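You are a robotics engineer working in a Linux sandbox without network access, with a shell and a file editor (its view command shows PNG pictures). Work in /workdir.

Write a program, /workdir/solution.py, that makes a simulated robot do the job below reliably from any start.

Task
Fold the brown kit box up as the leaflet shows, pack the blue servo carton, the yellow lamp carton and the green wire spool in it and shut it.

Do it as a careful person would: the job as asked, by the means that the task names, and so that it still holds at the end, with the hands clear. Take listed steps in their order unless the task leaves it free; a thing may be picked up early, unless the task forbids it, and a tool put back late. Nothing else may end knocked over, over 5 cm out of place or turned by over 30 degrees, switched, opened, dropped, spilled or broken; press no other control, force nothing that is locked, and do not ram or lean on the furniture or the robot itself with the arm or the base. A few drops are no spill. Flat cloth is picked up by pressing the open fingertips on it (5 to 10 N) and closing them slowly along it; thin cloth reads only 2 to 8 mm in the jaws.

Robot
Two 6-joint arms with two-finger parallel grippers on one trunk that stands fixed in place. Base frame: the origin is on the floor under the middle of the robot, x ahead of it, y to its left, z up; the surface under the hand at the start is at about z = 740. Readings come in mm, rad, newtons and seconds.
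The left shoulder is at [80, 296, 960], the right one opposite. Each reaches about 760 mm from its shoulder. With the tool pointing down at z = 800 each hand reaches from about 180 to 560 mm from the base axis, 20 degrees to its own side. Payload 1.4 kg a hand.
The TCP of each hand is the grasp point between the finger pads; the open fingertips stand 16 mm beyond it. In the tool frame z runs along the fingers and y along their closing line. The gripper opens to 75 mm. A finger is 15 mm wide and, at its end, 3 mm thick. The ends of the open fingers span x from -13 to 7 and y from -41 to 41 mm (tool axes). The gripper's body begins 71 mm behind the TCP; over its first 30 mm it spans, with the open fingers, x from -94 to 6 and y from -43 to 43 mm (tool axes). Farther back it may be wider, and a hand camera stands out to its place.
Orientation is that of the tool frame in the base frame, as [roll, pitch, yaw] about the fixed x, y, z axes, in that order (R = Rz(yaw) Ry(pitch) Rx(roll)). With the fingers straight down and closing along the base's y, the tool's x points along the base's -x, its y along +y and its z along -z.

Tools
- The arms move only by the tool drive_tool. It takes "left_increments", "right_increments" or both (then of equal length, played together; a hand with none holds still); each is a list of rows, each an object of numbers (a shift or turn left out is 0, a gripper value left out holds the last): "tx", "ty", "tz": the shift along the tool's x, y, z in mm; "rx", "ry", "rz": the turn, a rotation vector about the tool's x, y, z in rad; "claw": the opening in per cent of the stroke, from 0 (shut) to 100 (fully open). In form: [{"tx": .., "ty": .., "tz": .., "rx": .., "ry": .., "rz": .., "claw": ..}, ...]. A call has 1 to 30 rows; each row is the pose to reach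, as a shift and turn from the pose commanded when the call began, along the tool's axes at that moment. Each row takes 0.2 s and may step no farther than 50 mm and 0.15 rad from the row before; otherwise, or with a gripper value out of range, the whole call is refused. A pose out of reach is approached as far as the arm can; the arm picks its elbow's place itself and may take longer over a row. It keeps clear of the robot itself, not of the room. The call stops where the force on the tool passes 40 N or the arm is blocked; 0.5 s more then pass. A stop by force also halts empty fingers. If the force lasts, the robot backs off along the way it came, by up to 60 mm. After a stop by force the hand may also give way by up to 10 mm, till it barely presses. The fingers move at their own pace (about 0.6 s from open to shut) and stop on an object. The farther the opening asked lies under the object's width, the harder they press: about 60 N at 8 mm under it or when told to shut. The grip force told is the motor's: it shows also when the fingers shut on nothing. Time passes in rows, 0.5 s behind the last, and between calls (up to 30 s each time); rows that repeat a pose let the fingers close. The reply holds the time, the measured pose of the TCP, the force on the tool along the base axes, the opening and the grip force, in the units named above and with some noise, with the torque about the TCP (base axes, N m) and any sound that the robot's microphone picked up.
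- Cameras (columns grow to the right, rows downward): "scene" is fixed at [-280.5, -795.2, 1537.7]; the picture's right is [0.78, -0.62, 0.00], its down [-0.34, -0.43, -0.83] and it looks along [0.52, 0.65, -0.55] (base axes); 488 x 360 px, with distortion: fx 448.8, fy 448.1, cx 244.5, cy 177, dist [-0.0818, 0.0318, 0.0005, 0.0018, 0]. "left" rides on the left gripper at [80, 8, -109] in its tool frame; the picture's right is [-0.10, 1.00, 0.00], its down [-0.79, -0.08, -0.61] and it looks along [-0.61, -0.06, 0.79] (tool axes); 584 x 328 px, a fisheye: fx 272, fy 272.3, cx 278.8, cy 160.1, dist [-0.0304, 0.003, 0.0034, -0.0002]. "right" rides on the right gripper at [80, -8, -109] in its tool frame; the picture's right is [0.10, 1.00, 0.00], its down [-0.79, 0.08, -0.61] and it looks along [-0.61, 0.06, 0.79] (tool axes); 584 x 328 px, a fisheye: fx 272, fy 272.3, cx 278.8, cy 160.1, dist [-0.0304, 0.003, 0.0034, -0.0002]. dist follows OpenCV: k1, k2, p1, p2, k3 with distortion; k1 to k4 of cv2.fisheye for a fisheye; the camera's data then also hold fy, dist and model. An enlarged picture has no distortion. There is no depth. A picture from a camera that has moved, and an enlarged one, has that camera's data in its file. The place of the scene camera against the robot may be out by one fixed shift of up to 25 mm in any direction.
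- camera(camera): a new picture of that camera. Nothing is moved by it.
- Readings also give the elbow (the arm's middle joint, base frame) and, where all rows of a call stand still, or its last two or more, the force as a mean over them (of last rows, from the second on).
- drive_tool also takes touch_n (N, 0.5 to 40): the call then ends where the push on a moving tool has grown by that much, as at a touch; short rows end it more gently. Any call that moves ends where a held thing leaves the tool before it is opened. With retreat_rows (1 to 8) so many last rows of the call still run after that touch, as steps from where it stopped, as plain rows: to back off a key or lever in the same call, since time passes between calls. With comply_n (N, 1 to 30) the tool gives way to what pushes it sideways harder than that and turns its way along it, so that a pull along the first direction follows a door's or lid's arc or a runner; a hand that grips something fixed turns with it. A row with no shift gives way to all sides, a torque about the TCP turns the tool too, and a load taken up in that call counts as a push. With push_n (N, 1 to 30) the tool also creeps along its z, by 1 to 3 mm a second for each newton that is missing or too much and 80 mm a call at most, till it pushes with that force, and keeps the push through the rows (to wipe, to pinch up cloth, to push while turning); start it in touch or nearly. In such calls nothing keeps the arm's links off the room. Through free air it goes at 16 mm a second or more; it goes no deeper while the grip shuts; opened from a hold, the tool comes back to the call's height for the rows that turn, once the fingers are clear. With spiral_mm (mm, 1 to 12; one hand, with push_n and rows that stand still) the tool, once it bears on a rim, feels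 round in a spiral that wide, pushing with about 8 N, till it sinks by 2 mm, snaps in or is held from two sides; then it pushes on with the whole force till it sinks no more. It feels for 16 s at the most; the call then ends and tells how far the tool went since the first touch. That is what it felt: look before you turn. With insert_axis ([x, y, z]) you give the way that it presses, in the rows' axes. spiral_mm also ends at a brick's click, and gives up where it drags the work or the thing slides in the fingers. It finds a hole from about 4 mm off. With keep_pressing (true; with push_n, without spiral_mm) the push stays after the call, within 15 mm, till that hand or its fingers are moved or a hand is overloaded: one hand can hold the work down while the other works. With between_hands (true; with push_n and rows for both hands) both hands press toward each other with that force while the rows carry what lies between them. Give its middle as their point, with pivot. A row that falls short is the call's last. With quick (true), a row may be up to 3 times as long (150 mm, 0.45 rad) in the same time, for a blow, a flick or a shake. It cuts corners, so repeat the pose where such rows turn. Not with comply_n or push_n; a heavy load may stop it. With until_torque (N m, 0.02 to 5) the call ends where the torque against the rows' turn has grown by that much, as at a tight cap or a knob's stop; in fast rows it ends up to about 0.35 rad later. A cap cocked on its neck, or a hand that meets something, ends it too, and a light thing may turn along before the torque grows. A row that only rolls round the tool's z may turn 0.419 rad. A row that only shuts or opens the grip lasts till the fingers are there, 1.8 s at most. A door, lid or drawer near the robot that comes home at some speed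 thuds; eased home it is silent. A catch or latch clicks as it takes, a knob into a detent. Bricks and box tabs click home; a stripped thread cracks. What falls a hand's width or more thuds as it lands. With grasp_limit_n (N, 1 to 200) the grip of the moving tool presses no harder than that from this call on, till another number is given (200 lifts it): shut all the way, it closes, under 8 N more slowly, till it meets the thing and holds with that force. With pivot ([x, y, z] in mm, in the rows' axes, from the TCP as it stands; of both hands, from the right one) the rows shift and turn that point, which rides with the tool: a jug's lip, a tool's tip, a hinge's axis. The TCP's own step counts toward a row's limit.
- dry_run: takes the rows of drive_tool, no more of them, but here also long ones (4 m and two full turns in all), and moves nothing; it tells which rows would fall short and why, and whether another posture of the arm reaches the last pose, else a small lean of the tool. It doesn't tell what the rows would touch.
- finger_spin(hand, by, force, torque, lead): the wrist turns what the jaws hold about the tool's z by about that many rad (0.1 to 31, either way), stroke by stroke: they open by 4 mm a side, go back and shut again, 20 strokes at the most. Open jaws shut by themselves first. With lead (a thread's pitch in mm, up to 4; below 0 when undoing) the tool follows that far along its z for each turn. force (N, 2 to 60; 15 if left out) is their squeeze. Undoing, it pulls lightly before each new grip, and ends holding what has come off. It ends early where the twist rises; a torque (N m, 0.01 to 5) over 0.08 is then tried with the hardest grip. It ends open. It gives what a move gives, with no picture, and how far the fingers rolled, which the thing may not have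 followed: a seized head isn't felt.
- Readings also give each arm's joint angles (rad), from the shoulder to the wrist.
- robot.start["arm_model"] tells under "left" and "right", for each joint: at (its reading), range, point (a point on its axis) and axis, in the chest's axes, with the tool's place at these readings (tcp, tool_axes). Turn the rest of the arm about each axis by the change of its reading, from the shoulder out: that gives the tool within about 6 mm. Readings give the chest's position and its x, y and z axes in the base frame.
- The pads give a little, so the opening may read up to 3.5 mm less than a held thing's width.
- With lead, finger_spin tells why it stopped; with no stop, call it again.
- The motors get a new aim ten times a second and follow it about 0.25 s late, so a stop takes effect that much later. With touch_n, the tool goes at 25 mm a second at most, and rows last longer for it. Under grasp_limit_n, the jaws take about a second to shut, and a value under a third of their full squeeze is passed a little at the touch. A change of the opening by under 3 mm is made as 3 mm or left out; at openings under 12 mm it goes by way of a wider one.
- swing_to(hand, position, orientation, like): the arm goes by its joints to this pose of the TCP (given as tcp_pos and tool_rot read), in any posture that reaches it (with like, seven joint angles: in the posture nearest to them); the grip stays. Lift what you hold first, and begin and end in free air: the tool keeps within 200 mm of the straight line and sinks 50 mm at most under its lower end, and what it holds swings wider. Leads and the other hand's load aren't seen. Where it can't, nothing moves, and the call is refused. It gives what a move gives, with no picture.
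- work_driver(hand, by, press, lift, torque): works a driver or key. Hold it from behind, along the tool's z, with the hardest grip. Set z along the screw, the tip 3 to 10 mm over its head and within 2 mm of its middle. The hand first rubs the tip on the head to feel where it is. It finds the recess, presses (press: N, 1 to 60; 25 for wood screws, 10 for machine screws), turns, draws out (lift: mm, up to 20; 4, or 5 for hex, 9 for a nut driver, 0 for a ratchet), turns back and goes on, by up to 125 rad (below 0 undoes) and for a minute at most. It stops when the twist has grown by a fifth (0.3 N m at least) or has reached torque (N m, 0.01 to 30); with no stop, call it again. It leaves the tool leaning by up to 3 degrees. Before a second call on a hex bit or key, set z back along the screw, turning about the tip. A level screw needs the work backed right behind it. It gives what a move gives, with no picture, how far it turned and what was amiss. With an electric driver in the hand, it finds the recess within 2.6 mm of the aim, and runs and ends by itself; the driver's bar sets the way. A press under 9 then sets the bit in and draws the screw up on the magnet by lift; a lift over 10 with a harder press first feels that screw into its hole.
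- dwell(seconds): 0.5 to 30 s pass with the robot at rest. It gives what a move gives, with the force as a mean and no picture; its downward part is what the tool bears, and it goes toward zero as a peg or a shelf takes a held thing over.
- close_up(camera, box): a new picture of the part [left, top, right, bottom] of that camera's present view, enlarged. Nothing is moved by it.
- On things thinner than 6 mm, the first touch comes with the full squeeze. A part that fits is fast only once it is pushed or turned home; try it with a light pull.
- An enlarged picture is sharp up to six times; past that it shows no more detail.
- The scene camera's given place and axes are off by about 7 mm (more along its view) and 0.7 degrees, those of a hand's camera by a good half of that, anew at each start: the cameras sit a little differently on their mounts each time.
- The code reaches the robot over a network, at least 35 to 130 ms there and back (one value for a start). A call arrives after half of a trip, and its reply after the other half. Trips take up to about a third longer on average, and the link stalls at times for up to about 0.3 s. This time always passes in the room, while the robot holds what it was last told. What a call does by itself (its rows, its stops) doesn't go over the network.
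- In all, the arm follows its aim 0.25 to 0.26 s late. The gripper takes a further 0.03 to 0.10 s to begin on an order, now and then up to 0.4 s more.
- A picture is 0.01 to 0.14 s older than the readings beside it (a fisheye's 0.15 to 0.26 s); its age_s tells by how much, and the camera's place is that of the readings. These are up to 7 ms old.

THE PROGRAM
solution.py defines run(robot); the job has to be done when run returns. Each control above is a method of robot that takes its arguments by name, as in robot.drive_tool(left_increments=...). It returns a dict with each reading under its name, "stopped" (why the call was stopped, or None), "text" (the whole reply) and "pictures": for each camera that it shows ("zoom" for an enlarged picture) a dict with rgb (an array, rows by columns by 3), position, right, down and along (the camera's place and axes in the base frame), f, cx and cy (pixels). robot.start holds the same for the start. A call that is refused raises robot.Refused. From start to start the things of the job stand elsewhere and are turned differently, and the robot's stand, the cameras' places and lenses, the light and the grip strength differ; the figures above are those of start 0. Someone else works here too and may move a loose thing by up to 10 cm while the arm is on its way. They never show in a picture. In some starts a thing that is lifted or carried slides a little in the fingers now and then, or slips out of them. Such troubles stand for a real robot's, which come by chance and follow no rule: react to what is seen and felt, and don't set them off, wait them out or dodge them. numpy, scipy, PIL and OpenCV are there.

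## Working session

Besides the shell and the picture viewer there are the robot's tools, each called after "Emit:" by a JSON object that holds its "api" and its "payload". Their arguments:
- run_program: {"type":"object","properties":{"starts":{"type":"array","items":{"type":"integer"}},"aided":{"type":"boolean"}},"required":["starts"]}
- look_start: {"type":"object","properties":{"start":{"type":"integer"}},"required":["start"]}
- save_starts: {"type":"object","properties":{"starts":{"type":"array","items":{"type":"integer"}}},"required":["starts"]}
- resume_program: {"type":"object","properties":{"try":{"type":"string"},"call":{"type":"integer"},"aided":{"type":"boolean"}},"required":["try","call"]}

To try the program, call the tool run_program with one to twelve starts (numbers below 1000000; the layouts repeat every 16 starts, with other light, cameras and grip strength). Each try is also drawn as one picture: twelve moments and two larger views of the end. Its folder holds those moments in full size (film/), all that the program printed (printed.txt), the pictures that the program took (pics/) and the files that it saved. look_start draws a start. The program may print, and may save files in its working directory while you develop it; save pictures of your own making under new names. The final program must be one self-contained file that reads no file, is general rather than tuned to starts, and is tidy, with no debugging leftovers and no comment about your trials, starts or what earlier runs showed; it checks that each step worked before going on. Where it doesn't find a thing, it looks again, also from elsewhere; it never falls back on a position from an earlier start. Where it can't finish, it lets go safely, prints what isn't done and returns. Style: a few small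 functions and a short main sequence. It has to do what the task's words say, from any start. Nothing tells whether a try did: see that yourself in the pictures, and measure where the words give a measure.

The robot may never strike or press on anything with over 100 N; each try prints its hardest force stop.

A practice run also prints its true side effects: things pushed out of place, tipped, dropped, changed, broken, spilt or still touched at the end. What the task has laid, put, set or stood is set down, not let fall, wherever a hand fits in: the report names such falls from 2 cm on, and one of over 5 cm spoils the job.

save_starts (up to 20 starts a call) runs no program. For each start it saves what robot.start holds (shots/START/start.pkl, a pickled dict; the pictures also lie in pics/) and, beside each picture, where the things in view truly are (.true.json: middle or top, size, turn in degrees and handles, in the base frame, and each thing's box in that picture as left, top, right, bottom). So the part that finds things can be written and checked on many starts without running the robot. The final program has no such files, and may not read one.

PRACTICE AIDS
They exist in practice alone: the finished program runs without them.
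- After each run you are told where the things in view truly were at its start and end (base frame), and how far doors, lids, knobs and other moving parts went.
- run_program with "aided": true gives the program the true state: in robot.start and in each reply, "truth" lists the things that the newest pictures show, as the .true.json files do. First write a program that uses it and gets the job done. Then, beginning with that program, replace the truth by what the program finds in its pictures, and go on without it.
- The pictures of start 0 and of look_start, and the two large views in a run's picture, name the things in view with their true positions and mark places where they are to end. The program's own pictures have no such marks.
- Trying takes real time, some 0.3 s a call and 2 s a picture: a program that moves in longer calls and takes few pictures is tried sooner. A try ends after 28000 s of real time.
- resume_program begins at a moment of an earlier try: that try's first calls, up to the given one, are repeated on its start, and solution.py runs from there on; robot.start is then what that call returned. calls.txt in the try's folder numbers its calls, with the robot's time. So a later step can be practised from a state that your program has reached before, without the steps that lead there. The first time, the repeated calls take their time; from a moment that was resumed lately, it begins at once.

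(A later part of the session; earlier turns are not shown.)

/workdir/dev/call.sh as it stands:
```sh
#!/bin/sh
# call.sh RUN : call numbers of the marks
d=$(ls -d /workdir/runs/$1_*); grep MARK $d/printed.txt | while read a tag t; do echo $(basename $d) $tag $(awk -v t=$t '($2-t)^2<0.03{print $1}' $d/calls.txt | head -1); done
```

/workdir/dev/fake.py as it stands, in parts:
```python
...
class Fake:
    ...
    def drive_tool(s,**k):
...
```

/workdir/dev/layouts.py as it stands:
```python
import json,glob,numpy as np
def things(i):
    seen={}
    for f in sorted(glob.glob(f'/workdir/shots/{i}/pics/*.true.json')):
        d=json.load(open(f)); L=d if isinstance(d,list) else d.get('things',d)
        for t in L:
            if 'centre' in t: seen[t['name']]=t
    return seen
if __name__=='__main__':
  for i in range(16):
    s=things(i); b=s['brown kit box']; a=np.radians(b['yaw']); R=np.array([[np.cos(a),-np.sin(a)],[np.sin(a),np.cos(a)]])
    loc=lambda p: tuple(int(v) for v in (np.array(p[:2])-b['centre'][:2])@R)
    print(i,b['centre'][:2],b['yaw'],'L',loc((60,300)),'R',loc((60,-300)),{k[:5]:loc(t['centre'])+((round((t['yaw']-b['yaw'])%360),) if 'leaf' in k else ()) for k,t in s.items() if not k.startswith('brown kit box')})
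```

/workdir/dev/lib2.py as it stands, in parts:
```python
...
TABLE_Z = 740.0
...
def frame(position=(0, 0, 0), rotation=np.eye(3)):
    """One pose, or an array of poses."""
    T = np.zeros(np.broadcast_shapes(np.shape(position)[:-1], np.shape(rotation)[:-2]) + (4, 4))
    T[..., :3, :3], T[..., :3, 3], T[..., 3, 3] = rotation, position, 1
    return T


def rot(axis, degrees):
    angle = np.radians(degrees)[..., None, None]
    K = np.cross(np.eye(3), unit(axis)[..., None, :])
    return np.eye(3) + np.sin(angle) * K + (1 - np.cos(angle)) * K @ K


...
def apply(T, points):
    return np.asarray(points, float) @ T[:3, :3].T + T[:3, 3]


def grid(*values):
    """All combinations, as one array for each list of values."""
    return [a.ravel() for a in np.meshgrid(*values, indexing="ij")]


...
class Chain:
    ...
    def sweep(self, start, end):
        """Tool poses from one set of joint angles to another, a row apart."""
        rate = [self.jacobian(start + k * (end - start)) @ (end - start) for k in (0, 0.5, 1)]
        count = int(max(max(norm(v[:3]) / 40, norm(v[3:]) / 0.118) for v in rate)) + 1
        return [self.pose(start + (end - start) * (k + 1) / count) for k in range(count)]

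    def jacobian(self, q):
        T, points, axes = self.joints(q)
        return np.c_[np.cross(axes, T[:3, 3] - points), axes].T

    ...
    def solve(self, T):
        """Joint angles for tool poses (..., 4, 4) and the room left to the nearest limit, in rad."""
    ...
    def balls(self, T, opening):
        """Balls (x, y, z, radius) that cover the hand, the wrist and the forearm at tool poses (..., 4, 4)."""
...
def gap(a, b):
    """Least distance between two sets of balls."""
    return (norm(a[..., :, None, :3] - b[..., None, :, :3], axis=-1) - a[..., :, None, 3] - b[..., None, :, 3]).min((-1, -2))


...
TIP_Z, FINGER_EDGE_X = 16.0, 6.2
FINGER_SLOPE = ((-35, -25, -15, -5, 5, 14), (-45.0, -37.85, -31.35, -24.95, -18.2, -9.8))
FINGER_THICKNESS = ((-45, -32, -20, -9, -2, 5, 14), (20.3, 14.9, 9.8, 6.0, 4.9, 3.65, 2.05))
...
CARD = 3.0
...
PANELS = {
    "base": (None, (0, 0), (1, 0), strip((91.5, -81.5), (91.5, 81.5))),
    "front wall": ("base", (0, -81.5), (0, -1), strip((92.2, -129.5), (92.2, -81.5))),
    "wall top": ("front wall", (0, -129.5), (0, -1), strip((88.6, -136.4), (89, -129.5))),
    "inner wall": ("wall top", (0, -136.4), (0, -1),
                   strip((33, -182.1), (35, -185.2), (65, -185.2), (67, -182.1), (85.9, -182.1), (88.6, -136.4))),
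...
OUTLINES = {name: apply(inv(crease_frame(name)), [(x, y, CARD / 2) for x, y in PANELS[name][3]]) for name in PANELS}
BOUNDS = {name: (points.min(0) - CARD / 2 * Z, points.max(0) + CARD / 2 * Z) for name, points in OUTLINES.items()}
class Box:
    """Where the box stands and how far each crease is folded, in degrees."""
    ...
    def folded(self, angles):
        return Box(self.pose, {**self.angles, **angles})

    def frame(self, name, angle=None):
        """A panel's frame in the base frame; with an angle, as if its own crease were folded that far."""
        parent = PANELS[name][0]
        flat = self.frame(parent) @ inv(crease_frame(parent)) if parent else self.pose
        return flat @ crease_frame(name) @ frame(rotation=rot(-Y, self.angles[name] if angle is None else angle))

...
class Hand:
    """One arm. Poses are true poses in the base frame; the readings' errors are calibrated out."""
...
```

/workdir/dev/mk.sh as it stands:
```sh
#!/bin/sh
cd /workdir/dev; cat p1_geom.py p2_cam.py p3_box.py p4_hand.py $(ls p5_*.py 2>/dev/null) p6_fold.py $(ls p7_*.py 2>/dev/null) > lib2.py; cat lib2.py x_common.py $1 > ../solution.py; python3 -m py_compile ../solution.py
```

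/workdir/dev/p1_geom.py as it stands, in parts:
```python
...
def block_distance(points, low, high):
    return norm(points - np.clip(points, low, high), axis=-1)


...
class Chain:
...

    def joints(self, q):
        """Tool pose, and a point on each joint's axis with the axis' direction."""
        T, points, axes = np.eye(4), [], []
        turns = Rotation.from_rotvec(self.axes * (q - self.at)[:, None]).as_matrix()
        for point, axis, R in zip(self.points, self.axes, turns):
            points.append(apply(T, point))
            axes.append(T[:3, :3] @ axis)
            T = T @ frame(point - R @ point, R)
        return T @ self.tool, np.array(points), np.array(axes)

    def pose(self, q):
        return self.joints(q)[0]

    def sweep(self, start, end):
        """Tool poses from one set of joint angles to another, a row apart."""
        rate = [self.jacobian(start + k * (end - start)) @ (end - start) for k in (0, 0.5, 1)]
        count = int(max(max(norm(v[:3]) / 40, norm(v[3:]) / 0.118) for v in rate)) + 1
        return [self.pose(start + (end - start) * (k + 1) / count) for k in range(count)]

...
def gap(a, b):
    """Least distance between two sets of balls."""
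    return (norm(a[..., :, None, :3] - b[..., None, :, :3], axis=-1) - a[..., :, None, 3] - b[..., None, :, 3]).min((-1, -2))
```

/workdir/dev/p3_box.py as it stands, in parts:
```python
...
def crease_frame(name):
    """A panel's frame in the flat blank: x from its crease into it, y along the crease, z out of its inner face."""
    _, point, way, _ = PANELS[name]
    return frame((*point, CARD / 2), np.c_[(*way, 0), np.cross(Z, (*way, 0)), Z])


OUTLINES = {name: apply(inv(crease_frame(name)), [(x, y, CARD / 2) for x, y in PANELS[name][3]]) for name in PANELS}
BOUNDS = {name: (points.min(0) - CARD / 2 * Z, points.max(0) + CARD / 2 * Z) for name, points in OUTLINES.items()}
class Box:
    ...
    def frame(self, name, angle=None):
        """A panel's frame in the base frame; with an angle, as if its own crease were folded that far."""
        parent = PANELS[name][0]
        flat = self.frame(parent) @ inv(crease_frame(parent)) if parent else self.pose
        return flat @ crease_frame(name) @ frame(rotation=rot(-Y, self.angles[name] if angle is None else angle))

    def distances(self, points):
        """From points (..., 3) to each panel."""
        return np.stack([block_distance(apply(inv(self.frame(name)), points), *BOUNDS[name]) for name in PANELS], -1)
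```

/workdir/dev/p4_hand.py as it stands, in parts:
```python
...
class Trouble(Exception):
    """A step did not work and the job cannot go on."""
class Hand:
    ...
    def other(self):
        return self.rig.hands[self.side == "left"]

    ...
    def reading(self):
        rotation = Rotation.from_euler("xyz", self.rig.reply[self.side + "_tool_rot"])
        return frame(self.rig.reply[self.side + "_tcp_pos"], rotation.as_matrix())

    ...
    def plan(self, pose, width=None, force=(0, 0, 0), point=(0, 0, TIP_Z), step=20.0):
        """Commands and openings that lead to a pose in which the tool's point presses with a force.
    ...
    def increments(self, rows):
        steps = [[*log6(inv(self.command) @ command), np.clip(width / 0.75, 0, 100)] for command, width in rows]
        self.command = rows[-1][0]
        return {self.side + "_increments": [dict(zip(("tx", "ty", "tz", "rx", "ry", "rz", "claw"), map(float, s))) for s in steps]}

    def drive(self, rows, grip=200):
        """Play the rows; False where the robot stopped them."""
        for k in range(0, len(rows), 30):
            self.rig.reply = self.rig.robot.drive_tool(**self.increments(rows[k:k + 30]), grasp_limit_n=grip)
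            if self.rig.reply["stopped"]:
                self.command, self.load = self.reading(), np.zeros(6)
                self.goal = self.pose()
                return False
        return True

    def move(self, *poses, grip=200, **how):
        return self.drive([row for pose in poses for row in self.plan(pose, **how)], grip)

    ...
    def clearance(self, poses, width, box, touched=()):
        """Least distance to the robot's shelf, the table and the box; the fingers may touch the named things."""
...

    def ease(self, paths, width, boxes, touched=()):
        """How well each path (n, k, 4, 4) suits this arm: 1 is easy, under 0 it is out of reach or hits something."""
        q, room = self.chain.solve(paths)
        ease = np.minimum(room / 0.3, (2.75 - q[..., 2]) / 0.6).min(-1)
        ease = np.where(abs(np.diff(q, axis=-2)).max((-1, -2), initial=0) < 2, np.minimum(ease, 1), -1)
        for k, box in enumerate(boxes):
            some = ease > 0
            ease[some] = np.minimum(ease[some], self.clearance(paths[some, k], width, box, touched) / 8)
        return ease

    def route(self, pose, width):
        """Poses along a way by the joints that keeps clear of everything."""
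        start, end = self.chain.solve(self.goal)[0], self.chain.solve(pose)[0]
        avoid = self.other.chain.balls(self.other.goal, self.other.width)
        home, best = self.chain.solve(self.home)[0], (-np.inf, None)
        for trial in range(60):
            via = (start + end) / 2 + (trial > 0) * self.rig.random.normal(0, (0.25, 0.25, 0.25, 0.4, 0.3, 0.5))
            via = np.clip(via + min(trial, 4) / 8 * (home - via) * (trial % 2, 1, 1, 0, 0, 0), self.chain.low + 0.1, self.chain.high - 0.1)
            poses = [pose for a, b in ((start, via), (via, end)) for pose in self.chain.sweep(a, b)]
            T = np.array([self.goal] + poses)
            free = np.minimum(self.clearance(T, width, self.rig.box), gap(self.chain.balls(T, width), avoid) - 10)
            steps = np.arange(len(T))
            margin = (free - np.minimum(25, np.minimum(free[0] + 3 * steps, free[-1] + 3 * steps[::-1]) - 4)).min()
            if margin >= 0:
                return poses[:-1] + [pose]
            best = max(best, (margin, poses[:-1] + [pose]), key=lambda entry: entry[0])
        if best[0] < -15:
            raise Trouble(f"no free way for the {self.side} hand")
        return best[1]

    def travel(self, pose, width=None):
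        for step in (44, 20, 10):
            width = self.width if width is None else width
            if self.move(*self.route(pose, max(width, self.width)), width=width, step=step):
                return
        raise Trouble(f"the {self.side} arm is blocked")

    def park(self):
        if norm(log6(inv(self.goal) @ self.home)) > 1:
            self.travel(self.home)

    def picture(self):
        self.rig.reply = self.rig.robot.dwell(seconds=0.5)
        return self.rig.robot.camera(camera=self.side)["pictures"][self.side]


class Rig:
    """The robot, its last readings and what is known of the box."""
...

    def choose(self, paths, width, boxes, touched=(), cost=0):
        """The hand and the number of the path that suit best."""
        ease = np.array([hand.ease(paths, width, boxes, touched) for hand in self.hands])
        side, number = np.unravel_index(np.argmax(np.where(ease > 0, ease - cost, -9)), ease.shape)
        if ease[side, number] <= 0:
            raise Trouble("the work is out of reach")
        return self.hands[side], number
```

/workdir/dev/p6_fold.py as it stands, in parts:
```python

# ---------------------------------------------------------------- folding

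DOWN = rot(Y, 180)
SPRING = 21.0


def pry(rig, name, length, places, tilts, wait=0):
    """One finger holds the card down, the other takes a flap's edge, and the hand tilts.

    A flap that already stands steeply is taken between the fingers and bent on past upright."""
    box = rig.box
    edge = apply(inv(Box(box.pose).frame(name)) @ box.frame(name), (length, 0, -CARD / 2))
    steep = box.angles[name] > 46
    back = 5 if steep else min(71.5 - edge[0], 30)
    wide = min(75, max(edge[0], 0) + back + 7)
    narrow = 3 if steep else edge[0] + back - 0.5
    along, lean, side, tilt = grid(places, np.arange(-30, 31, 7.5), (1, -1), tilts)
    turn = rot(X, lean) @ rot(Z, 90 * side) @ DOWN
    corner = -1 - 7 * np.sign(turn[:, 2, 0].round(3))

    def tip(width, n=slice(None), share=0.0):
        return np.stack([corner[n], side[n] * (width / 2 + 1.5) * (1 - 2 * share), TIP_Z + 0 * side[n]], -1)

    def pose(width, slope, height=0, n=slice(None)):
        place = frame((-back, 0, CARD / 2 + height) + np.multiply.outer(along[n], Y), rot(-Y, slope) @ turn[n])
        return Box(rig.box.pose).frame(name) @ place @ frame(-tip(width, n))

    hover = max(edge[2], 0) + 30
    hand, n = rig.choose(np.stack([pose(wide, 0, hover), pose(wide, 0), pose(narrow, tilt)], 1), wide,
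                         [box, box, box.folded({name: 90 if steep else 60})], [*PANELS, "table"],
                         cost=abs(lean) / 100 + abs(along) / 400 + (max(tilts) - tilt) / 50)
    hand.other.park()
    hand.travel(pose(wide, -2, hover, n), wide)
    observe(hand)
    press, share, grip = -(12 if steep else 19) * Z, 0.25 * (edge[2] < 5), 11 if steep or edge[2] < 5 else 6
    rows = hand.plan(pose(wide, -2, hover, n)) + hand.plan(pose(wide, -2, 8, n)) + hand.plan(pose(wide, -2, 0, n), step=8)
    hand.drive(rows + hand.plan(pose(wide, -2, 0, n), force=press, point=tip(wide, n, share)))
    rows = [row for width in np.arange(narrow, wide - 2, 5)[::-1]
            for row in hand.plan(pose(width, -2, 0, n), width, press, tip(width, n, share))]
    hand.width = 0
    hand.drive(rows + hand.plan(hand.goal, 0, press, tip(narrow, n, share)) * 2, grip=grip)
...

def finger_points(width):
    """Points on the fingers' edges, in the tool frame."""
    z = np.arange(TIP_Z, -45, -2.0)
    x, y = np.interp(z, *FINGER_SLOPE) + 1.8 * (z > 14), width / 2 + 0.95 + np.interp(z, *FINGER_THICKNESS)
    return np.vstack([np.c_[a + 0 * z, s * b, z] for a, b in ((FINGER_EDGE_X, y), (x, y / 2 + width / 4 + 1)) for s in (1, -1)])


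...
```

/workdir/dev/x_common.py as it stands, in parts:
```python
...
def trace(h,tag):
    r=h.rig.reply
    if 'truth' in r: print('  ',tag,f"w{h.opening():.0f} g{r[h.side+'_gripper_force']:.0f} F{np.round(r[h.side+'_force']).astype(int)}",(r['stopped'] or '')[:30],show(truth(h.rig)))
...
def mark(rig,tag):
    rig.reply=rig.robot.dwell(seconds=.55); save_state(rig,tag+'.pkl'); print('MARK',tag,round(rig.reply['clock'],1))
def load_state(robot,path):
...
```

```bash
cd /workdir/dev
python3 - <<'EOF'
s=open('p4_hand.py').read()
i=s.index('    def drive(self, rows, grip=200):'); j=s.index('    def move(self')
s=s[:i]+'''    def drive(self, rows, grip=200, others=()):
        """Play the rows, along with those of the other hand; False where the robot stopped them."""
        count = max(len(rows), len(others))
        jobs = [(hand, own + own[-1:] * (count - len(own))) for hand, own in ((self, rows), (self.other, others)) if own]
        for k in range(0, count, 30):
            call = {key: value for hand, own in jobs for key, value in hand.increments(own[k:k + 30]).items()}
            self.rig.reply = self.rig.robot.drive_tool(**call, grasp_limit_n=grip)
            if self.rig.reply["stopped"]:
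                for hand, _ in jobs:
                    hand.command, hand.load = hand.reading(), np.zeros(6)
                    hand.goal = hand.pose()
                return False
        return True

    def shortfall(self, point):
        """The force that would take the tool's point the rest of the way to its goal."""
        J = self.chain.jacobian(self.chain.solve(self.goal)[0])
        J = J[:3] + np.cross(J[3:].T, self.goal[:3, :3] @ point).T
        return np.linalg.solve(J / self.STIFFNESS @ J.T / 1000, apply(self.goal, point) - apply(self.pose(), point))

'''+s[j:]
open('p4_hand.py','w').write(s)

s=open('p6_fold.py').read()
i=s.index('def finger_points(width):')
s='''

# ---------------------------------------------------------------- folding

DOWN = rot(Y, 180)
TIP = np.array([-1.0, 0.0, TIP_Z])
SPRING_BACK = 57.0
HOLD_N = 18.0
BASE_SPOTS = np.transpose(grid((-45, 0, 45), (-38, 0, 38)))


def crease_torque(name, angle, rest):
    """What a crease resists with at an angle, in N mm."""
    return 0.031 * np.ptp(OUTLINES[name][:, 1]) * np.clip(np.minimum(angle - rest, angle / 2), 0, SPRING_BACK)


def pry(rig, name, length, places):
    """One finger holds the card down, the other takes a flap's edge, and the hand tilts."""
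    box = rig.box
    edge = apply(inv(Box(box.pose).frame(name)) @ box.frame(name), (length, 0, -CARD / 2))
    flat, back = edge[2] < 4, min(71.5 - edge[0], 32)
    wide, narrow = min(75, edge[0] + back + 7), edge[0] + back - 0.5
    along, lean, side, tilt = grid(places, np.arange(-30, 31, 7.5), (1, -1), (36, 29, 22))
    turn = rot(X, lean) @ rot(Z, 90 * side) @ DOWN
    corner = -1 - 7 * np.sign(turn[:, 2, 0].round(3))

    def tip(width, n=slice(None), share=0.0):
        return np.stack([corner[n], side[n] * (width / 2 + 1.5) * (1 - 2 * share), TIP_Z + 0 * side[n]], -1)

    def pose(width, slope, height=0, n=slice(None)):
        place = frame((-back, 0, CARD / 2 + height) + np.multiply.outer(along[n], Y), rot(-Y, slope) @ turn[n])
        return Box(rig.box.pose).frame(name) @ place @ frame(-tip(width, n))

    hover = max(edge[2], 0) + 45
    hand, n = rig.choose(np.stack([pose(wide, 0, hover), pose(wide, 0), pose(narrow, tilt)], 1), wide,
                         [box, box, box.folded({name: 60})], [*PANELS, "table"],
                         cost=abs(lean) / 100 + abs(along) / 400 + (36 - tilt) / 40)
    hand.other.park()
    hand.travel(pose(wide, -2, hover, n), wide)
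    observe(hand)
    press, share, grip = -19 * Z, 0.25 * flat, 11 if flat else 6
    rows = hand.plan(pose(wide, -2, hover, n)) + hand.plan(pose(wide, -2, 8, n)) + hand.plan(pose(wide, -2, 0, n), step=8)
    hand.drive(rows + hand.plan(pose(wide, -2, 0, n), force=press, point=tip(wide, n, share)))
    hand.drive(hand.plan(pose(narrow, -2, 0, n), narrow, press, tip(narrow, n, share))
               + hand.plan(hand.goal, 0, press, tip(narrow, n, share))[-1:] * 2, grip)
    trace(hand, 'squeezed')
    hand.move(pose(narrow, tilt[n], 0, n), force=press, point=tip(narrow, n), step=10, grip=grip)
    trace(hand, 'tilted')
    rows = hand.plan(pose(75, tilt[n], 0, n), 75, press / 4, tip(75, n))
    hand.drive(rows + hand.plan(pose(75, tilt[n] / 2, 25, n)) + hand.plan(pose(75, 0, 75, n), step=30))
    observe(hand)
    print(name, hand.side, 'along', along[n], 'lean', lean[n], 'side', side[n], 'tilt', tilt[n], '->', rig.box.angles[name])


def finger_points():
    """Points on the shut fingers' edges, in the tool frame."""
    z = np.arange(TIP_Z, -45, -2.0)
    x, y = np.interp(z, *FINGER_SLOPE) + 1.8 * (z > 14), 0.95 + np.interp(z, *FINGER_THICKNESS)
    return np.vstack([np.c_[a + 0 * z, s * b, z] for a, b in ((FINGER_EDGE_X, y), (x, y / 2 + 1)) for s in (1, -1)])


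def behind(box, name, spot, turns):
    """Poses with the given turns in which the shut fingers' tip is at a spot of a panel and they touch its outer face."""
    panel = box.frame(name)
    local = frame((*spot, 0), panel[:3, :3].T @ turns) @ frame(-TIP)
    points = finger_points() @ np.swapaxes(local[..., :3, :3], -1, -2) + local[..., None, :3, 3]
    low, high = BOUNDS[name]
    facing = ((points[..., :2] > low[:2]) & (points[..., :2] < high[:2])).all(-1)
    local[..., 2, 3] -= np.where(facing, points[..., 2], 0).max(-1) + CARD / 2
    poses = panel @ local
    poses[..., 2, 3] += np.maximum(TABLE_Z + 2 - (poses[..., 2, :3] @ finger_points().T).min(-1) - poses[..., 2, 3], 0)
    return poses


def leanings(tilts):
    """Turns of the tool in which the fingers lean from straight down in all directions."""
    tilt, heading, roll = grid(tilts, np.arange(0, 360, 30), np.arange(0, 360, 30))
    keep = (tilt > 0) | (heading == 0)
    return (rot(rot(Z, heading) @ X, tilt) @ rot(Z, roll) @ DOWN)[keep]


def team(rig, paths, width, boxes, touched, cost, spots):
    """Choose a hand and a path for the work, and where the other hand holds the card down meanwhile."""
    turns = leanings((0, 14, 27, 40))
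    spot, turn = grid(range(len(spots)), range(len(turns)))
    holds = frame(np.c_[spots, np.full(len(spots), CARD + 2)][spot], turns[turn]) @ frame(-TIP)
    holds = np.stack([rig.box.pose @ frame(height * Z) @ holds for height in (70, 0, 0)], 1)
    lying = [name for name in PANELS if rig.box.frame(name)[2, 2] > 0.99] + ["table"]
    best = (0, None)
    for hand in rig.hands:
        work = hand.ease(paths, width, boxes, touched)
        hold = hand.other.ease(holds, 0, [boxes[0], boxes[0], boxes[-1]], lying)
        works, helps = (np.argsort(price - ease + 9 * (ease <= 0) + rig.random.uniform(0, 0.2, len(ease)))[:min(count, (ease > 0).sum())]
                        for ease, price, count in ((work, cost, 25), (hold, 0, 150)))
        helper = hand.other.chain.balls(holds[helps, 1], 0)
        for n in works if len(helps) else ():
            apart = gap(hand.chain.balls(paths[n], width)[:, None], helper).min(0) / 35
            merit = np.minimum(np.minimum(hold[helps], apart), work[n])
            merit = np.where(merit > 0, 9 + merit - cost[n] - holds[helps, 1, 2, 2] / 2, 0)
            best = max(best, (merit.max(), (hand, n, holds[helps[merit.argmax()], 1])), key=lambda entry: entry[0])
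    if best[1] is None:
        raise Trouble("the work is out of reach of two hands")
    return best[1]


def take_places(hand, start, width, hold):
    """The other hand holds the card down, this one goes over its start and looks."""
    helper = hand.other
    if gap(hand.chain.balls(hand.goal, hand.width), helper.chain.balls(np.array([frame(70 * Z) @ hold, hold]), 0)).min() < 40:
        hand.park()
    helper.travel(frame(70 * Z) @ hold, 0)
    helper.drive(helper.plan(frame(6 * Z) @ hold) + helper.plan(frame(-2 * Z) @ hold, step=8)
                 + helper.plan(helper.goal, force=-HOLD_N * Z, point=TIP))
    hand.travel(start, width)
    observe(hand)


def bend(hand, poses, forces, widths=None):
    """Follow the poses against the card's spring, while the other hand holds against the push."""
    helper, extra = hand.other, np.zeros(3)
    anchor = apply(helper.pose(), TIP)
    for k, (pose, force) in enumerate(zip(poses, forces)):
        pose = frame((apply(helper.pose(), TIP) - anchor) * (1, 1, 0)) @ pose
        push = force + extra
        rows = hand.plan(pose, None if widths is None else widths[k], push, TIP)
        if not hand.drive(rows, others=helper.plan(helper.goal, force=-push * (0.7, 0.7, 0) - HOLD_N * Z, point=TIP)):
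            return
        short = hand.shortfall(TIP)
        trace(hand, f'bend {force} {extra} {apply(hand.goal, TIP) - apply(hand.pose(), TIP)} {apply(helper.pose(), TIP) - anchor}')
        extra = (extra + 0.6 * short) * min(1, 4 / norm(extra + 0.6 * short))


def let_go(hand, *poses):
    """The working hand leaves by the poses and the other one lifts off."""
    helper = hand.other
    hand.drive([row for pose in poses for row in hand.plan(pose)], others=helper.plan(helper.goal, force=-HOLD_N * Z, point=TIP))
    helper.move(helper.goal, frame(70 * Z) @ helper.goal)
    observe(hand)


def overfold(rig, name, peak, spots):
    """Push a flap over to the peak angle with the shut fingers, so that it springs back to upright."""
    rest, ear = rig.box.angles[name], "ear" in name
    angles = np.r_[rest - 18, np.linspace(rest + 8, peak, int((peak - rest) / 20) + 1), peak]
    length, turns = BOUNDS[name][1][0], rig.box.pose[:3, :3] @ leanings((0, 10, 20, 30))
    levers = np.full(len(angles), 36) if ear else np.interp(angles, (60, 100), (length - 20, length - 12))
    along = -5 * np.sign(rig.box.frame(name)[2, 1]) if ear else -10 * ("wing" in name)

    def paths(turns):
        poses = [behind(rig.box.folded({name: angle}), name, (lever, along), turns) for angle, lever in zip(angles, levers)]
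        return np.stack([frame(55 * Z) @ poses[0], *poses], -3)

    ramp = np.degrees(np.arcsin(turns[:, :, 2] @ -rig.box.frame(name, 0)[:3, 0]))
    cost = np.arccos(-turns[:, 2, 2].clip(-1, 1)) / 2 + (0 if ear else np.maximum(55 - rest - ramp, 0) / 25)
    boxes = [rig.box.folded({name: max(angle, rest)}) for angle in (rest, *angles)]
    hand, n, hold = team(rig, paths(turns), 0, boxes, [name, PANELS[name][0], "base", "table"], cost, spots)
    take_places(hand, paths(turns[n])[0], 0, hold)
    path = paths(turns[n])
    hand.move(*path[:2])
    forces = [rig.box.frame(name, angle)[:3, 2] * crease_torque(name, angle, rest) / (length if angle < 90 and not ear else lever)
              for angle, lever in zip(angles, levers)]
    bend(hand, path[2:], forces[1:])
    back = [pose for pose, angle in zip(path[1:], angles) if 60 < angle < peak][::-1]
    let_go(hand, *back, frame(60 * Z) @ back[-1])
    print(name, hand.side, 'peak', peak, (inv(rig.box.pose) @ path[1])[:3, [0, 2]].T.round(2).tolist(), 'hold', apply(inv(rig.box.pose) @ hold, TIP), '->', rig.box.angles[name])


def fold_up(rig, name, wanted, least, spots):
    """Fold a flap so that it stays at about the wanted angle."""
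    peak = wanted + SPRING_BACK
    for _ in range(9):
        if rig.box.angles[name] >= least:
            return
        if "ear" not in name and rig.box.angles[name] < 36:
            pry(rig, name, BOUNDS[name][1][0], np.arange(-60, 61, 20) if "wing" not in name else np.arange(-30, 31, 15))
        else:
            overfold(rig, name, peak, spots)
            peak += np.clip(wanted - rig.box.angles[name], 0, 12)
    raise Trouble(f"the {name} does not stay folded")
'''
open('p6_fold.py','w').write(s)
EOF
cat > x11.py <<'EOF'
def main(robot):
    rig=load_state(robot,'010_start2/state.pkl')
    fold_up(rig,'right side',90,83,BASE_SPOTS); mark(rig,'side1')
    fold_up(rig,'left side',90,83,BASE_SPOTS); mark(rig,'side2')
    fold_up(rig,'right front ear',90,83,BASE_SPOTS); mark(rig,'ear1')
EOF
./mk.sh x11.py; cat > t3.py <<'EOF'
from fake import *
import time
from layouts import things
globals().update({k:v for k,v in vars(S).items() if not k.startswith('__')})
S.observe=lambda h: h.picture()
rb=Fake(2); rig=S.Rig(rb); b=things(2)['brown kit box']; rig.box=S.Box(S.frame([*b['centre'][:2],740],S.rot(S.Z,b['yaw'])))
for name in ('right side','left side','right front ear','left front ear','right back ear','left back ear'):
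    t0=time.time()
    if 'side' in name: pry(rig,name,48,np.arange(-60,61,20)); rig.box.angles[name]=40
    overfold(rig,name,147,BASE_SPOTS); rig.box.angles[name]=90; print(round(rb.t),round(time.time()-t0,1))
EOF
python3 t3.py
```

```text
right side right along 0 lean 0.0 side -1 tilt 29 -> 0.0
right side left peak 147 [[-0.5, -0.87, -0.0], [-0.3, 0.17, -0.94]] hold [-45.  38.   5.] -> 40
45 14.1
left side right along 0 lean 0.0 side -1 tilt 36 -> 0.0
left side left peak 147 [[-0.87, -0.43, -0.25], [0.0, 0.5, -0.87]] hold [-0. 38.  5.] -> 40
92 12.0
right front ear left peak 147 [[-0.87, -0.5, -0.0], [0.0, 0.0, -1.0]] hold [-45.  38.   5.] -> 0.0
123 12.4
left front ear left peak 147 [[-0.87, -0.49, -0.09], [0.0, 0.17, -0.98]] hold [45. 38.  5.] -> 0.0
154 15.2
right back ear right peak 147 [[0.87, -0.5, -0.0], [-0.0, 0.0, -1.0]] hold [ -0. -38.   5.] -> 0.0
184 11.8
left back ear right peak 147 [[-0.0, -1.0, -0.0], [-0.17, 0.0, -0.98]] hold [45.  0.  5.] -> 0.0
211 8.8
```

```bash
cd /workdir/dev; python3 - <<'EOF'
s=open('p4_hand.py').read()
i=s.index('    def ease(self'); j=s.index('    def route(self')
s=s[:i]+'''    def shortlist(self, paths, width, boxes, touched, cost):
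        """The paths (n, k, 4, 4) that this arm can follow, best first, and their ease: 1 is easy, 0 is at a limit."""
        q, room = self.chain.solve(paths)
        ease = np.minimum(np.minimum(room / 0.3, (2.75 - q[..., 2]) / 0.6).min(-1), 1)
        ease[abs(np.diff(q, axis=1)).max((1, 2)) > 2] = 0
        order = np.argsort(cost - ease + self.rig.random.uniform(0, 0.1, len(ease)))
        order, found = order[ease[order] > 0], np.zeros(0, int)
        while len(order) and len(found) < 150:
            some, order = order[:200], order[200:]
            for k, box in enumerate(boxes):
                ease[some] = np.minimum(ease[some], self.clearance(paths[some, k], width, box, touched) / 8)
                some = some[ease[some] > 0]
            found = np.r_[found, some]
        found = found[np.argsort((cost - ease)[found])]
        return found, ease[found]

'''+s[j:]
i=s.index('    def choose(self')
s=s[:i]+'''    def choose(self, paths, width, boxes, touched, cost):
        """The hand and the number of the path that suit best."""
        options = [(ease - cost[n], hand, n) for hand in self.hands
                   for n, ease in zip(*hand.shortlist(paths, width, boxes, touched, cost))]
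        if not options:
            raise Trouble("the work is out of reach")
        return max(options, key=lambda option: option[0])[1:]
'''
open('p4_hand.py','w').write(s)
s=open('p6_fold.py').read()
i=s.index('    best = (0, None)'); j=s.index('def take_places')
s=s[:i]+'''    price, options = rig.random.uniform(0, 0.4, len(holds)), []
    for hand in rig.hands:
        works, ease = hand.shortlist(paths, width, boxes, touched, cost)
        helps, steady = hand.other.shortlist(holds, 0, [boxes[0], boxes[0], boxes[-1]], lying, price) if len(works) else ([], [])
        for n, own in zip(works[:60:4] if len(helps) else (), ease[::4]):
            apart = gap(hand.chain.balls(paths[n, ::2], width)[:, None], hand.other.chain.balls(holds[helps, 1], 0)).min(0) / 35
            merit = np.minimum(np.minimum(steady, apart), own)
            k = np.argmax(np.where(merit > 0, merit - holds[helps, 1, 2, 2] / 2, -9))
            options += [(merit[k] - cost[n], hand, n, holds[helps[k], 1])] * int(merit[k] > 0)
    if not options:
        raise Trouble("the work is out of reach of two hands")
    return max(options, key=lambda option: option[0])[1:]


'''+s[j:]
s=s.replace("""    spot, turn = grid(range(len(spots)), range(len(turns)))
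""","""    spot, turn = rig.random.integers(0, (len(spots), len(turns)), (1500, 2)).T
""")
s=s.replace("paths[n, ::2]","paths[n, ::-2]")
open('p6_fold.py','w').write(s)
s=open('p3_box.py').read()
s=s.replace('''        return np.stack([block_distance(apply(inv(self.frame(name)), points), *BOUNDS[name]) for name in PANELS], -1)''','''        T, (low, high) = inv([self.frame(name) for name in PANELS]), np.swapaxes(list(BOUNDS.values()), 0, 1)
        local = (points @ T[:, :3, :3].reshape(-1, 3).T).reshape(*points.shape[:-1], len(T), 3) + T[:, :3, 3]
        return block_distance(local, low, high)''')
s=s.replace('''        flat = self.frame(parent) @ inv(crease_frame(parent)) if parent else self.pose
        return flat @ crease_frame(name) @ frame(''','''        return (self.frame(parent) if parent else self.pose) @ JOINTS[name] @ frame(''')
s=s.replace('''OUTLINES = {''','''JOINTS = {name: (inv(crease_frame(parent)) if parent else np.eye(4)) @ crease_frame(name) for name, (parent, *_) in PANELS.items()}
OUTLINES = {''')
open('p3_box.py','w').write(s)
s=open('p1_geom.py').read()
s=s.replace('''    return norm(points - np.clip(points, low, high), axis=-1)''','''    outside = points - np.clip(points, low, high)
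    return np.sqrt(np.einsum("...k,...k", outside, outside))''')
s=s.replace('''    return (norm(a[..., :, None, :3] - b[..., None, :, :3], axis=-1) - a[..., :, None, 3] - b[..., None, :, 3]).min((-1, -2))''','''    p, q = a[..., :3], np.swapaxes(b[..., :3], -1, -2)
    squares = (p * p).sum(-1, keepdims=True) + (q * q).sum(-2, keepdims=True) - 2 * p @ q
    return (np.sqrt(abs(squares)) - a[..., :, None, 3] - b[..., None, :, 3]).min((-1, -2))''')
open('p1_geom.py','w').write(s)
EOF
./mk.sh x11.py; export OMP_NUM_THREADS=1; python3 t3.py
```

```text
right side right along 0 lean 0.0 side -1 tilt 29 -> 0.0Traceback (most recent call last):
  File "/workdir/dev/t3.py", line 10, in <module>
    overfold(rig,name,147,BASE_SPOTS); rig.box.angles[name]=90; print(round(rb.t),round(time.time()-t0,1))
    ~~~~~~~~^^^^^^^^^^^^^^^^^^^^^^^^^
  File "/workdir/solution.py", line 678, in overfold
    take_places(hand, paths(turns[n])[0], 0, hold)
    ~~~~~~~~~~~^^^^^^^^^^^^^^^^^^^^^^^^^^^^^^^^^^^
  File "/workdir/solution.py", line 635, in take_places
    hand.travel(start, width)
    ~~~~~~~~~~~^^^^^^^^^^^^^^
  File "/workdir/solution.py", line 497, in travel
    if self.move(*self.route(pose, max(width, self.width)), width=width, step=step):
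                  ~~~~~~~~~~^^^^^^^^^^^^^^^^^^^^^^^^^^^^^^
  File "/workdir/solution.py", line 491, in route
    raise Trouble(f"no free way for the {self.side} hand")
sol.Trouble: no free way for the left hand
```

```bash
cd /workdir/dev; sed -i 's/paths\[n, ::-2\]/paths[n]/' p6_fold.py; ./mk.sh x11.py; export OMP_NUM_THREADS=1; python3 t3.py
```

```text
right side right along 0 lean 0.0 side -1 tilt 29 -> 0.0Traceback (most recent call last):
  File "/workdir/dev/t3.py", line 10, in <module>
    overfold(rig,name,147,BASE_SPOTS); rig.box.angles[name]=90; print(round(rb.t),round(time.time()-t0,1))
    ~~~~~~~~^^^^^^^^^^^^^^^^^^^^^^^^^
  File "/workdir/solution.py", line 678, in overfold
    take_places(hand, paths(turns[n])[0], 0, hold)
    ~~~~~~~~~~~^^^^^^^^^^^^^^^^^^^^^^^^^^^^^^^^^^^
  File "/workdir/solution.py", line 635, in take_places
    hand.travel(start, width)
    ~~~~~~~~~~~^^^^^^^^^^^^^^
  File "/workdir/solution.py", line 497, in travel
    if self.move(*self.route(pose, max(width, self.width)), width=width, step=step):
                  ~~~~~~~~~~^^^^^^^^^^^^^^^^^^^^^^^^^^^^^^
  File "/workdir/solution.py", line 491, in route
    raise Trouble(f"no free way for the {self.side} hand")
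sol.Trouble: no free way for the left hand
```

```bash
cd /workdir/dev; cat > t4.py <<'EOF'
from fake import *
from layouts import things
globals().update({k:v for k,v in vars(S).items() if not k.startswith('__')})
S.observe=lambda h: h.picture()
rb=Fake(2); rig=S.Rig(rb); b=things(2)['brown kit box']; rig.box=S.Box(S.frame([*b['centre'][:2],740],S.rot(S.Z,b['yaw'])))
name='right side'; pry(rig,name,48,np.arange(-60,61,20)); rig.box.angles[name]=40
old=Hand.route
def route(self,pose,width):
    try: return old(self,pose,width)
    except Trouble:
        a,b=self.chain.solve(self.goal)[0],self.chain.solve(pose)[0]; T=np.array([self.goal]+self.chain.sweep(a,b)); np.set_printoptions(precision=2)
        print(a,b,self.other.goal,pose); print(self.clearance(T,width,rig.box).round(),gap(self.chain.balls(T,width),self.other.chain.balls(self.other.goal,0)).round()); raise
Hand.route=route
overfold(rig,name,147,BASE_SPOTS)
EOF
python3 t4.py 2>&1 | head -20
```

```text
right side right along 0 lean 0.0 side -1 tilt 29 -> 0.0
[-0.48 -0.05  1.79  1.4   1.57  0.  ] [ 1.26  1.01  1.04  0.92  1.87 -0.54] [[  -0.3     0.95   -0.07  469.44]
 [   0.92    0.31    0.23 -130.99]
 [   0.24   -0.     -0.97  758.77]
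 [   0.      0.      0.      1.  ]] [[   0.21    0.92    0.33  276.71]
 [   0.98   -0.2    -0.07 -146.82]
 [  -0.      0.34   -0.94  813.06]
 [   0.      0.      0.      1.  ]]
[111. 115. 120. 126. 134. 144. 154. 164. 171. 169. 167. 165. 162. 156. 144. 133. 123. 112. 101.  89.  64.  38.  25.  15.] [453. 438. 422. 403. 379. 354. 327. 298. 268. 238. 206. 173. 140. 108.  77.  51.  36.  31.   4.   6.   2.  11.  26.  42.]
Traceback (most recent call last):
  File "/workdir/dev/t4.py", line 14, in <module>
    overfold(rig,name,147,BASE_SPOTS)
    ~~~~~~~~^^^^^^^^^^^^^^^^^^^^^^^^^
  File "/workdir/solution.py", line 678, in overfold
    take_places(hand, paths(turns[n])[0], 0, hold)
    ~~~~~~~~~~~^^^^^^^^^^^^^^^^^^^^^^^^^^^^^^^^^^^
  File "/workdir/solution.py", line 635, in take_places
    hand.travel(start, width)
    ~~~~~~~~~~~^^^^^^^^^^^^^^
  File "/workdir/solution.py", line 497, in travel
```

```bash
cd /workdir/dev; python3 - <<'EOF'
s=open('p1_geom.py').read()
i=s.index('    def joints(self, q):'); j=s.index('    def pose(self, q):')
s=s[:i]+'''    def joints(self, q):
        """Tool pose, and a point on each joint's axis with the axis' direction, for joint angles (..., 6)."""
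        turns = rot(self.axes, np.degrees(q - self.at))
        T = frame(self.points - (turns @ self.points[..., None])[..., 0], turns)
        for k in range(1, 6):
            T[..., k, :, :] = T[..., k - 1, :, :] @ T[..., k, :, :]
        points, axes = ((T[..., :3, :3] @ v[..., None])[..., 0] for v in (self.points, self.axes))
        return T[..., 5, :, :] @ self.tool, points + T[..., :3, 3], axes

'''+s[j:]
s=s.replace("return [self.pose(start + (end - start) * (k + 1) / count) for k in range(count)]","return self.pose(np.linspace(start, end, count + 1)[1:])")
open('p1_geom.py','w').write(s)
s=open('p4_hand.py').read()
i=s.index('    def route(self'); j=s.index('    def park(self')
s=s[:i]+'''    def route(self, pose, width):
        """Poses along a way by the joints that keeps clear of everything; two bends in it are tried here and there."""
        start, end = self.chain.solve(self.goal)[0], self.chain.solve(pose)[0]
        avoid, random = self.other.chain.balls(self.other.goal, self.other.width), self.rig.random
        bends, best = np.linspace(start, end, 5)[[1, 3]], (np.inf, None)
        for trial in range(300):
            tried = bends + (trial > 0) * random.normal(0, random.choice((0.05, 0.15, 0.35)), (2, 6)) * random.permutation((trial % 2, 1))[:, None]
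            stops = [start, *np.clip(tried, self.chain.low + 0.08, self.chain.high - 0.08), end]
            T = np.concatenate([[self.goal], *map(self.chain.sweep, stops, stops[1:])])
            free = np.minimum(self.clearance(T, width, self.rig.box), gap(self.chain.balls(T, width), avoid) - 10)
            steps = np.arange(len(T))
            lack = np.minimum(25, np.minimum(free[0] + 2 * steps, free[-1] + 2 * steps[::-1]) - 4) - free
            if lack.clip(0).sum() + len(T) / 2 < best[0]:
                bends, best = tried, (lack.clip(0).sum() + len(T) / 2, lack.max(), [*T[1:-1], pose])
            if best[1] <= 0:
                break
        if best[1] > 15:
            raise Trouble(f"no free way for the {self.side} hand")
        return best[2]

    def travel(self, pose, width=None):
        for step in (44, 20, 10):
            width = self.width if width is None else width
            if self.move(*self.route(pose, width), width=width, step=step):
                return
        raise Trouble(f"the {self.side} arm is blocked")

'''+s[j:]
open('p4_hand.py','w').write(s)
EOF
./mk.sh x11.py; export OMP_NUM_THREADS=1; python3 t3.py
```

```text
right side right along 0 lean 0.0 side -1 tilt 29 -> 0.0
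right side left peak 147 [[-0.5, -0.87, -0.0], [-0.3, 0.17, -0.94]] hold [-45.  38.   5.] -> 40
48 4.8
left side right along 0 lean 0.0 side -1 tilt 36 -> 0.0
left side left peak 147 [[-0.87, -0.43, -0.25], [0.0, 0.5, -0.87]] hold [45. 38.  5.] -> 40
94 2.2
right front ear left peak 147 [[-0.87, -0.5, -0.0], [0.0, 0.0, -1.0]] hold [45. 38.  5.] -> 0.0
127 3.2
left front ear left peak 147 [[-0.87, -0.49, -0.09], [0.0, 0.17, -0.98]] hold [-45.  38.   5.] -> 0.0
160 2.7
right back ear right peak 147 [[0.49, -0.87, 0.09], [0.17, 0.0, -0.98]] hold [-45. -38.   5.] -> 0.0
187 2.7
left back ear right peak 147 [[-0.01, -1.0, -0.09], [-0.15, 0.09, -0.98]] hold [45.  0.  5.] -> 0.0
214 2.0
```

Emit:
{"api": "resume_program", "payload": {"try": "010_start2", "call": 43, "aided": true}}

```text
start 2: the program crashed; ended at 250 s after 101 calls; force stops 0; side effects: none; picture: runs/027_start2/film.png
truly, at the start (base frame, mm): brown kit box middle [414.0, -106.0, 741.0], turned -162.0 degrees; blue servo carton middle [397.0, 198.0, 751.0], turned -97.0 degrees; brown kit box inside top [414.0, -108.0, 743.0], turned -162.0 degrees; yellow lamp carton middle [583.0, 174.0, 750.0], turned 151.0 degrees; green wire spool middle [484.0, 276.0, 751.0], turned 77.0 degrees; brown kit box right front ear middle [271.0, -38.0, 741.0], turned to -0.0 degrees (shut 90.0, open 0.0); brown kit box right side middle [303.0, -141.0, 741.0], turned to 0.0 degrees (shut 90.0, open 0.0); brown kit box front wall middle [382.0, -5.0, 741.0], turned to -0.0 degrees (shut 90.0, open 0.0); brown kit box wall top middle [374.0, 21.0, 741.0], turned to -0.0 degrees (shut 90.0, open 0.0); brown kit box inner wall middle [366.0, 47.0, 741.0], turned to 0.0 degrees (shut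 90.0, open 0.0); brown kit box right back ear middle [335.0, -241.0, 741.0], turned to 0.0 degrees (shut 90.0, open 0.0); brown kit box back wall middle [446.0, -207.0, 741.0], turned to -0.0 degrees (shut 90.0, open 0.0); brown kit box left front ear middle [492.0, 31.0, 741.0], turned to -0.0 degrees (shut 90.0, open 0.0); brown kit box left side middle [524.0, -71.0, 741.0], turned to 0.0 degrees (shut 90.0, open 0.0); brown kit box right lid wing middle [376.0, -338.0, 741.0], turned to 0.0 degrees (shut 90.0, open 0.0); brown kit box left back ear middle [556.0, -172.0, 741.0], turned to 0.0 degrees (shut 90.0, open 0.0)
truly, at the end (base frame, mm): brown kit box middle [423.0, -102.0, 741.0], turned -164.0 degrees; blue servo carton middle [397.0, 198.0, 751.0], turned -97.0 degrees; brown kit box inside top [423.0, -104.0, 743.0], turned -164.0 degrees; brown kit box right side middle [331.0, -128.0, 765.0], turned to 81.4 degrees (shut 90.0, open 0.0); brown kit box front wall middle [394.0, 0.0, 742.0], turned to 0.1 degrees (shut 90.0, open 0.0); brown kit box wall top middle [387.0, 26.0, 742.0], turned to -0.0 degrees (shut 90.0, open 0.0); brown kit box left front ear middle [505.0, 32.0, 742.0], turned to 0.3 degrees (shut 90.0, open 0.0); brown kit box left side middle [534.0, -71.0, 742.0], turned to 0.2 degrees (shut 90.0, open 0.0); brown kit box right front ear middle [299.0, -26.0, 765.0], turned to -6.5 degrees (shut 90.0, open 0.0); brown kit box right back ear middle [357.0, -230.0, 765.0], turned to -6.4 degrees (shut 90.0, open 0.0); brown kit box inner wall middle [380.0, 52.0, 742.0], turned to -0.0 degrees (shut 90.0, open 0.0); brown kit box back wall middle [451.0, -204.0, 742.0], turned to 0.0 degrees (shut 90.0, open 0.0); brown kit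 box left back ear middle [562.0, -172.0, 742.0], turned to 0.1 degrees (shut 90.0, open 0.0); brown kit box right lid wing middle [378.0, -332.0, 742.0], turned to 0.1 degrees (shut 90.0, open 0.0); brown kit box lid middle [479.0, -301.0, 742.0], turned to -0.0 degrees (shut 90.0, open 0.0); brown kit box left lid wing middle [581.0, -275.0, 742.0], turned to 0.0 degrees (shut 90.0, open 0.0)
truly, parts that move: brown kit box right front ear turns from 90 (shut) to 0 (open) degrees: -0 at the start, -19.8 to -0 on the way, -6.5 at the end; brown kit box right side turns from 90 (shut) to 0 (open) degrees: 0 at the start, 0 to 143.8 on the way, 81.4 at the end; brown kit box front wall turns from 90 (shut) to 0 (open) degrees: -0 at the start, -0 to 0.6 on the way, 0.1 at the end; brown kit box wall top turns from 90 (shut) to 0 (open) degrees: -0 at the start, -0 to -0 on the way, -0 at the end; brown kit box inner wall turns from 90 (shut) to 0 (open) degrees: 0 at the start, 0 to 0 on the way, -0 at the end; brown kit box right back ear turns from 90 (shut) to 0 (open) degrees: 0 at the start, -19.8 to 0 on the way, -6.4 at the end; brown kit box back wall turns from 90 (shut) to 0 (open) degrees: -0 at the start, -0 to 0.3 on the way, 0 at the end; brown kit box left front ear turns from 90 (shut) to 0 (open) degrees: -0 at the start, -0 to 0.3 on the way, 0.3 at the end
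1] [ 0.3 -0.3 -0.1] w0 g38 F[ 2 -6 -1]  {'rside': 63}
   bend [2.8 0.7 0.3] [-0.1 -0.  -0.2] [-5.6 -2.8  2.9] [ 0.   0.3 -0.1] w0 g37 F[-4  2 -1]  {'rside': 89}
   bend [ 6.3  1.6 -1.8] [-0.8 -0.1  0.6] [-7.5 -4.7  3.9] [-1.3  0.1 -0.7] w0 g37 F[-7  2  1]  {'rside': 116}
   bend [ 6.   1.5 -4.5] [-1.7 -0.2  1.5] [-11.3  -5.7  -0.7] [-1.6 -0.2 -0.8] w0 g37 F[-4  1  2]  {'rside': 135}
   bend [ 4.1  1.  -6.5] [-2.8 -0.6  1.7] [-0.9 -2.6 -8.8] [ 0.2 -0.  -0.2] w0 g37 F[ 0 -3  7]  {'rside': 138, 'rfronte': -5, 'rbackea': -5}
   bend [ 4.1  1.  -6.5] [-2.4 -1.3 -0.2] [ 0.3 -2.6 -6.6] [ 0.   0.9 -0.1] w0 g37 F[-3  2  9]  {'rside': 140, 'rfronte': -10, 'rbackea': -10}
right side left peak 147.0 [[-0.87, -0.49, -0.09], [-0.0, 0.17, -0.98]] hold [-45.  38.   5.] -> 75.8
   bend [0.8 0.2 0.1] [0. 0. 0.] [-1.5 -2.2  4.5] [0.2 0.3 0.2] w0 g37 F[ 1 -3 -2]  {'rside': 82}
   bend [ 3.4  0.9 -0.8] [-0.5  0.2  1. ] [-3.2 -3.9  3.4] [-0.2  0.4 -0. ] w0 g38 F[-3  2 -1]  {'rside': 107}
   bend [ 5.1  1.3 -3.2] [-1.   0.1  1.7] [-10.   -5.2  -0.3] [-1.5  0.  -0.4] w0 g38 F[-2 -2  0]  {'rside': 131}
   bend [ 4.8  1.2 -5.9] [-2.1 -0.2  2. ] [-3.2 -4.  -3.9] [-0.2 -0.4  0. ] w0 g37 F[-3  0  5]  {'rside': 136, 'rfronte': -3, 'rbackea': -3}
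   bend [ 2.7  0.7 -7.2] [-2.1 -0.8  1.1] [  4.4  -1.9 -11.6] [-0.   0.1 -0.3] w0 g37 F[-5  3 12]  {'rside': 141, 'rfronte': -12, 'rbackea': -12}
   bend [ 2.7  0.7 -7.2] [-0.6 -2.  -2. ] [  3.1  -1.4 -10.9] [-0.4  1.7 -0. ] w0 g37 F[-5  4 12]  {'rside': 144, 'rfronte': -20, 'rbackea': -20}
right side left peak 159.0 [[-0.52, -0.84, -0.17], [-0.17, 0.3, -0.94]] hold [-0. 38.  5.] -> 81.4
   bend [0.8 0.2 0. ] [0. 0. 0.] [-0.2  0.6  0.8] [-1.3 -0.5 -0.6] w0 g39 F[-4 -1  1]  {'rside': 91, 'rfronte': -6, 'rbackea': -6}
right side right peak 167.6 [[0.5, -0.87, -0.0], [0.15, 0.09, -0.98]] hold [-44.  -38.3   5. ] -> 81.4
Traceback (most recent call last):
  File "solution.py", line 741, in run
    try: main(robot)
         ~~~~^^^^^^^
  File "solution.py", line 745, in main
    fold_up(rig,'right side',90,83,BASE_SPOTS); mark(rig,'side1')
    ~~~~~~~^^^^^^^^^^^^^^^^^^^^^^^^^^^^^^^^^^^
  File "solution.py", line 699, in fold_up
    raise Trouble(f"the {name} does not stay folded")
<run_path>.Trouble: the right side does not stay folded
```

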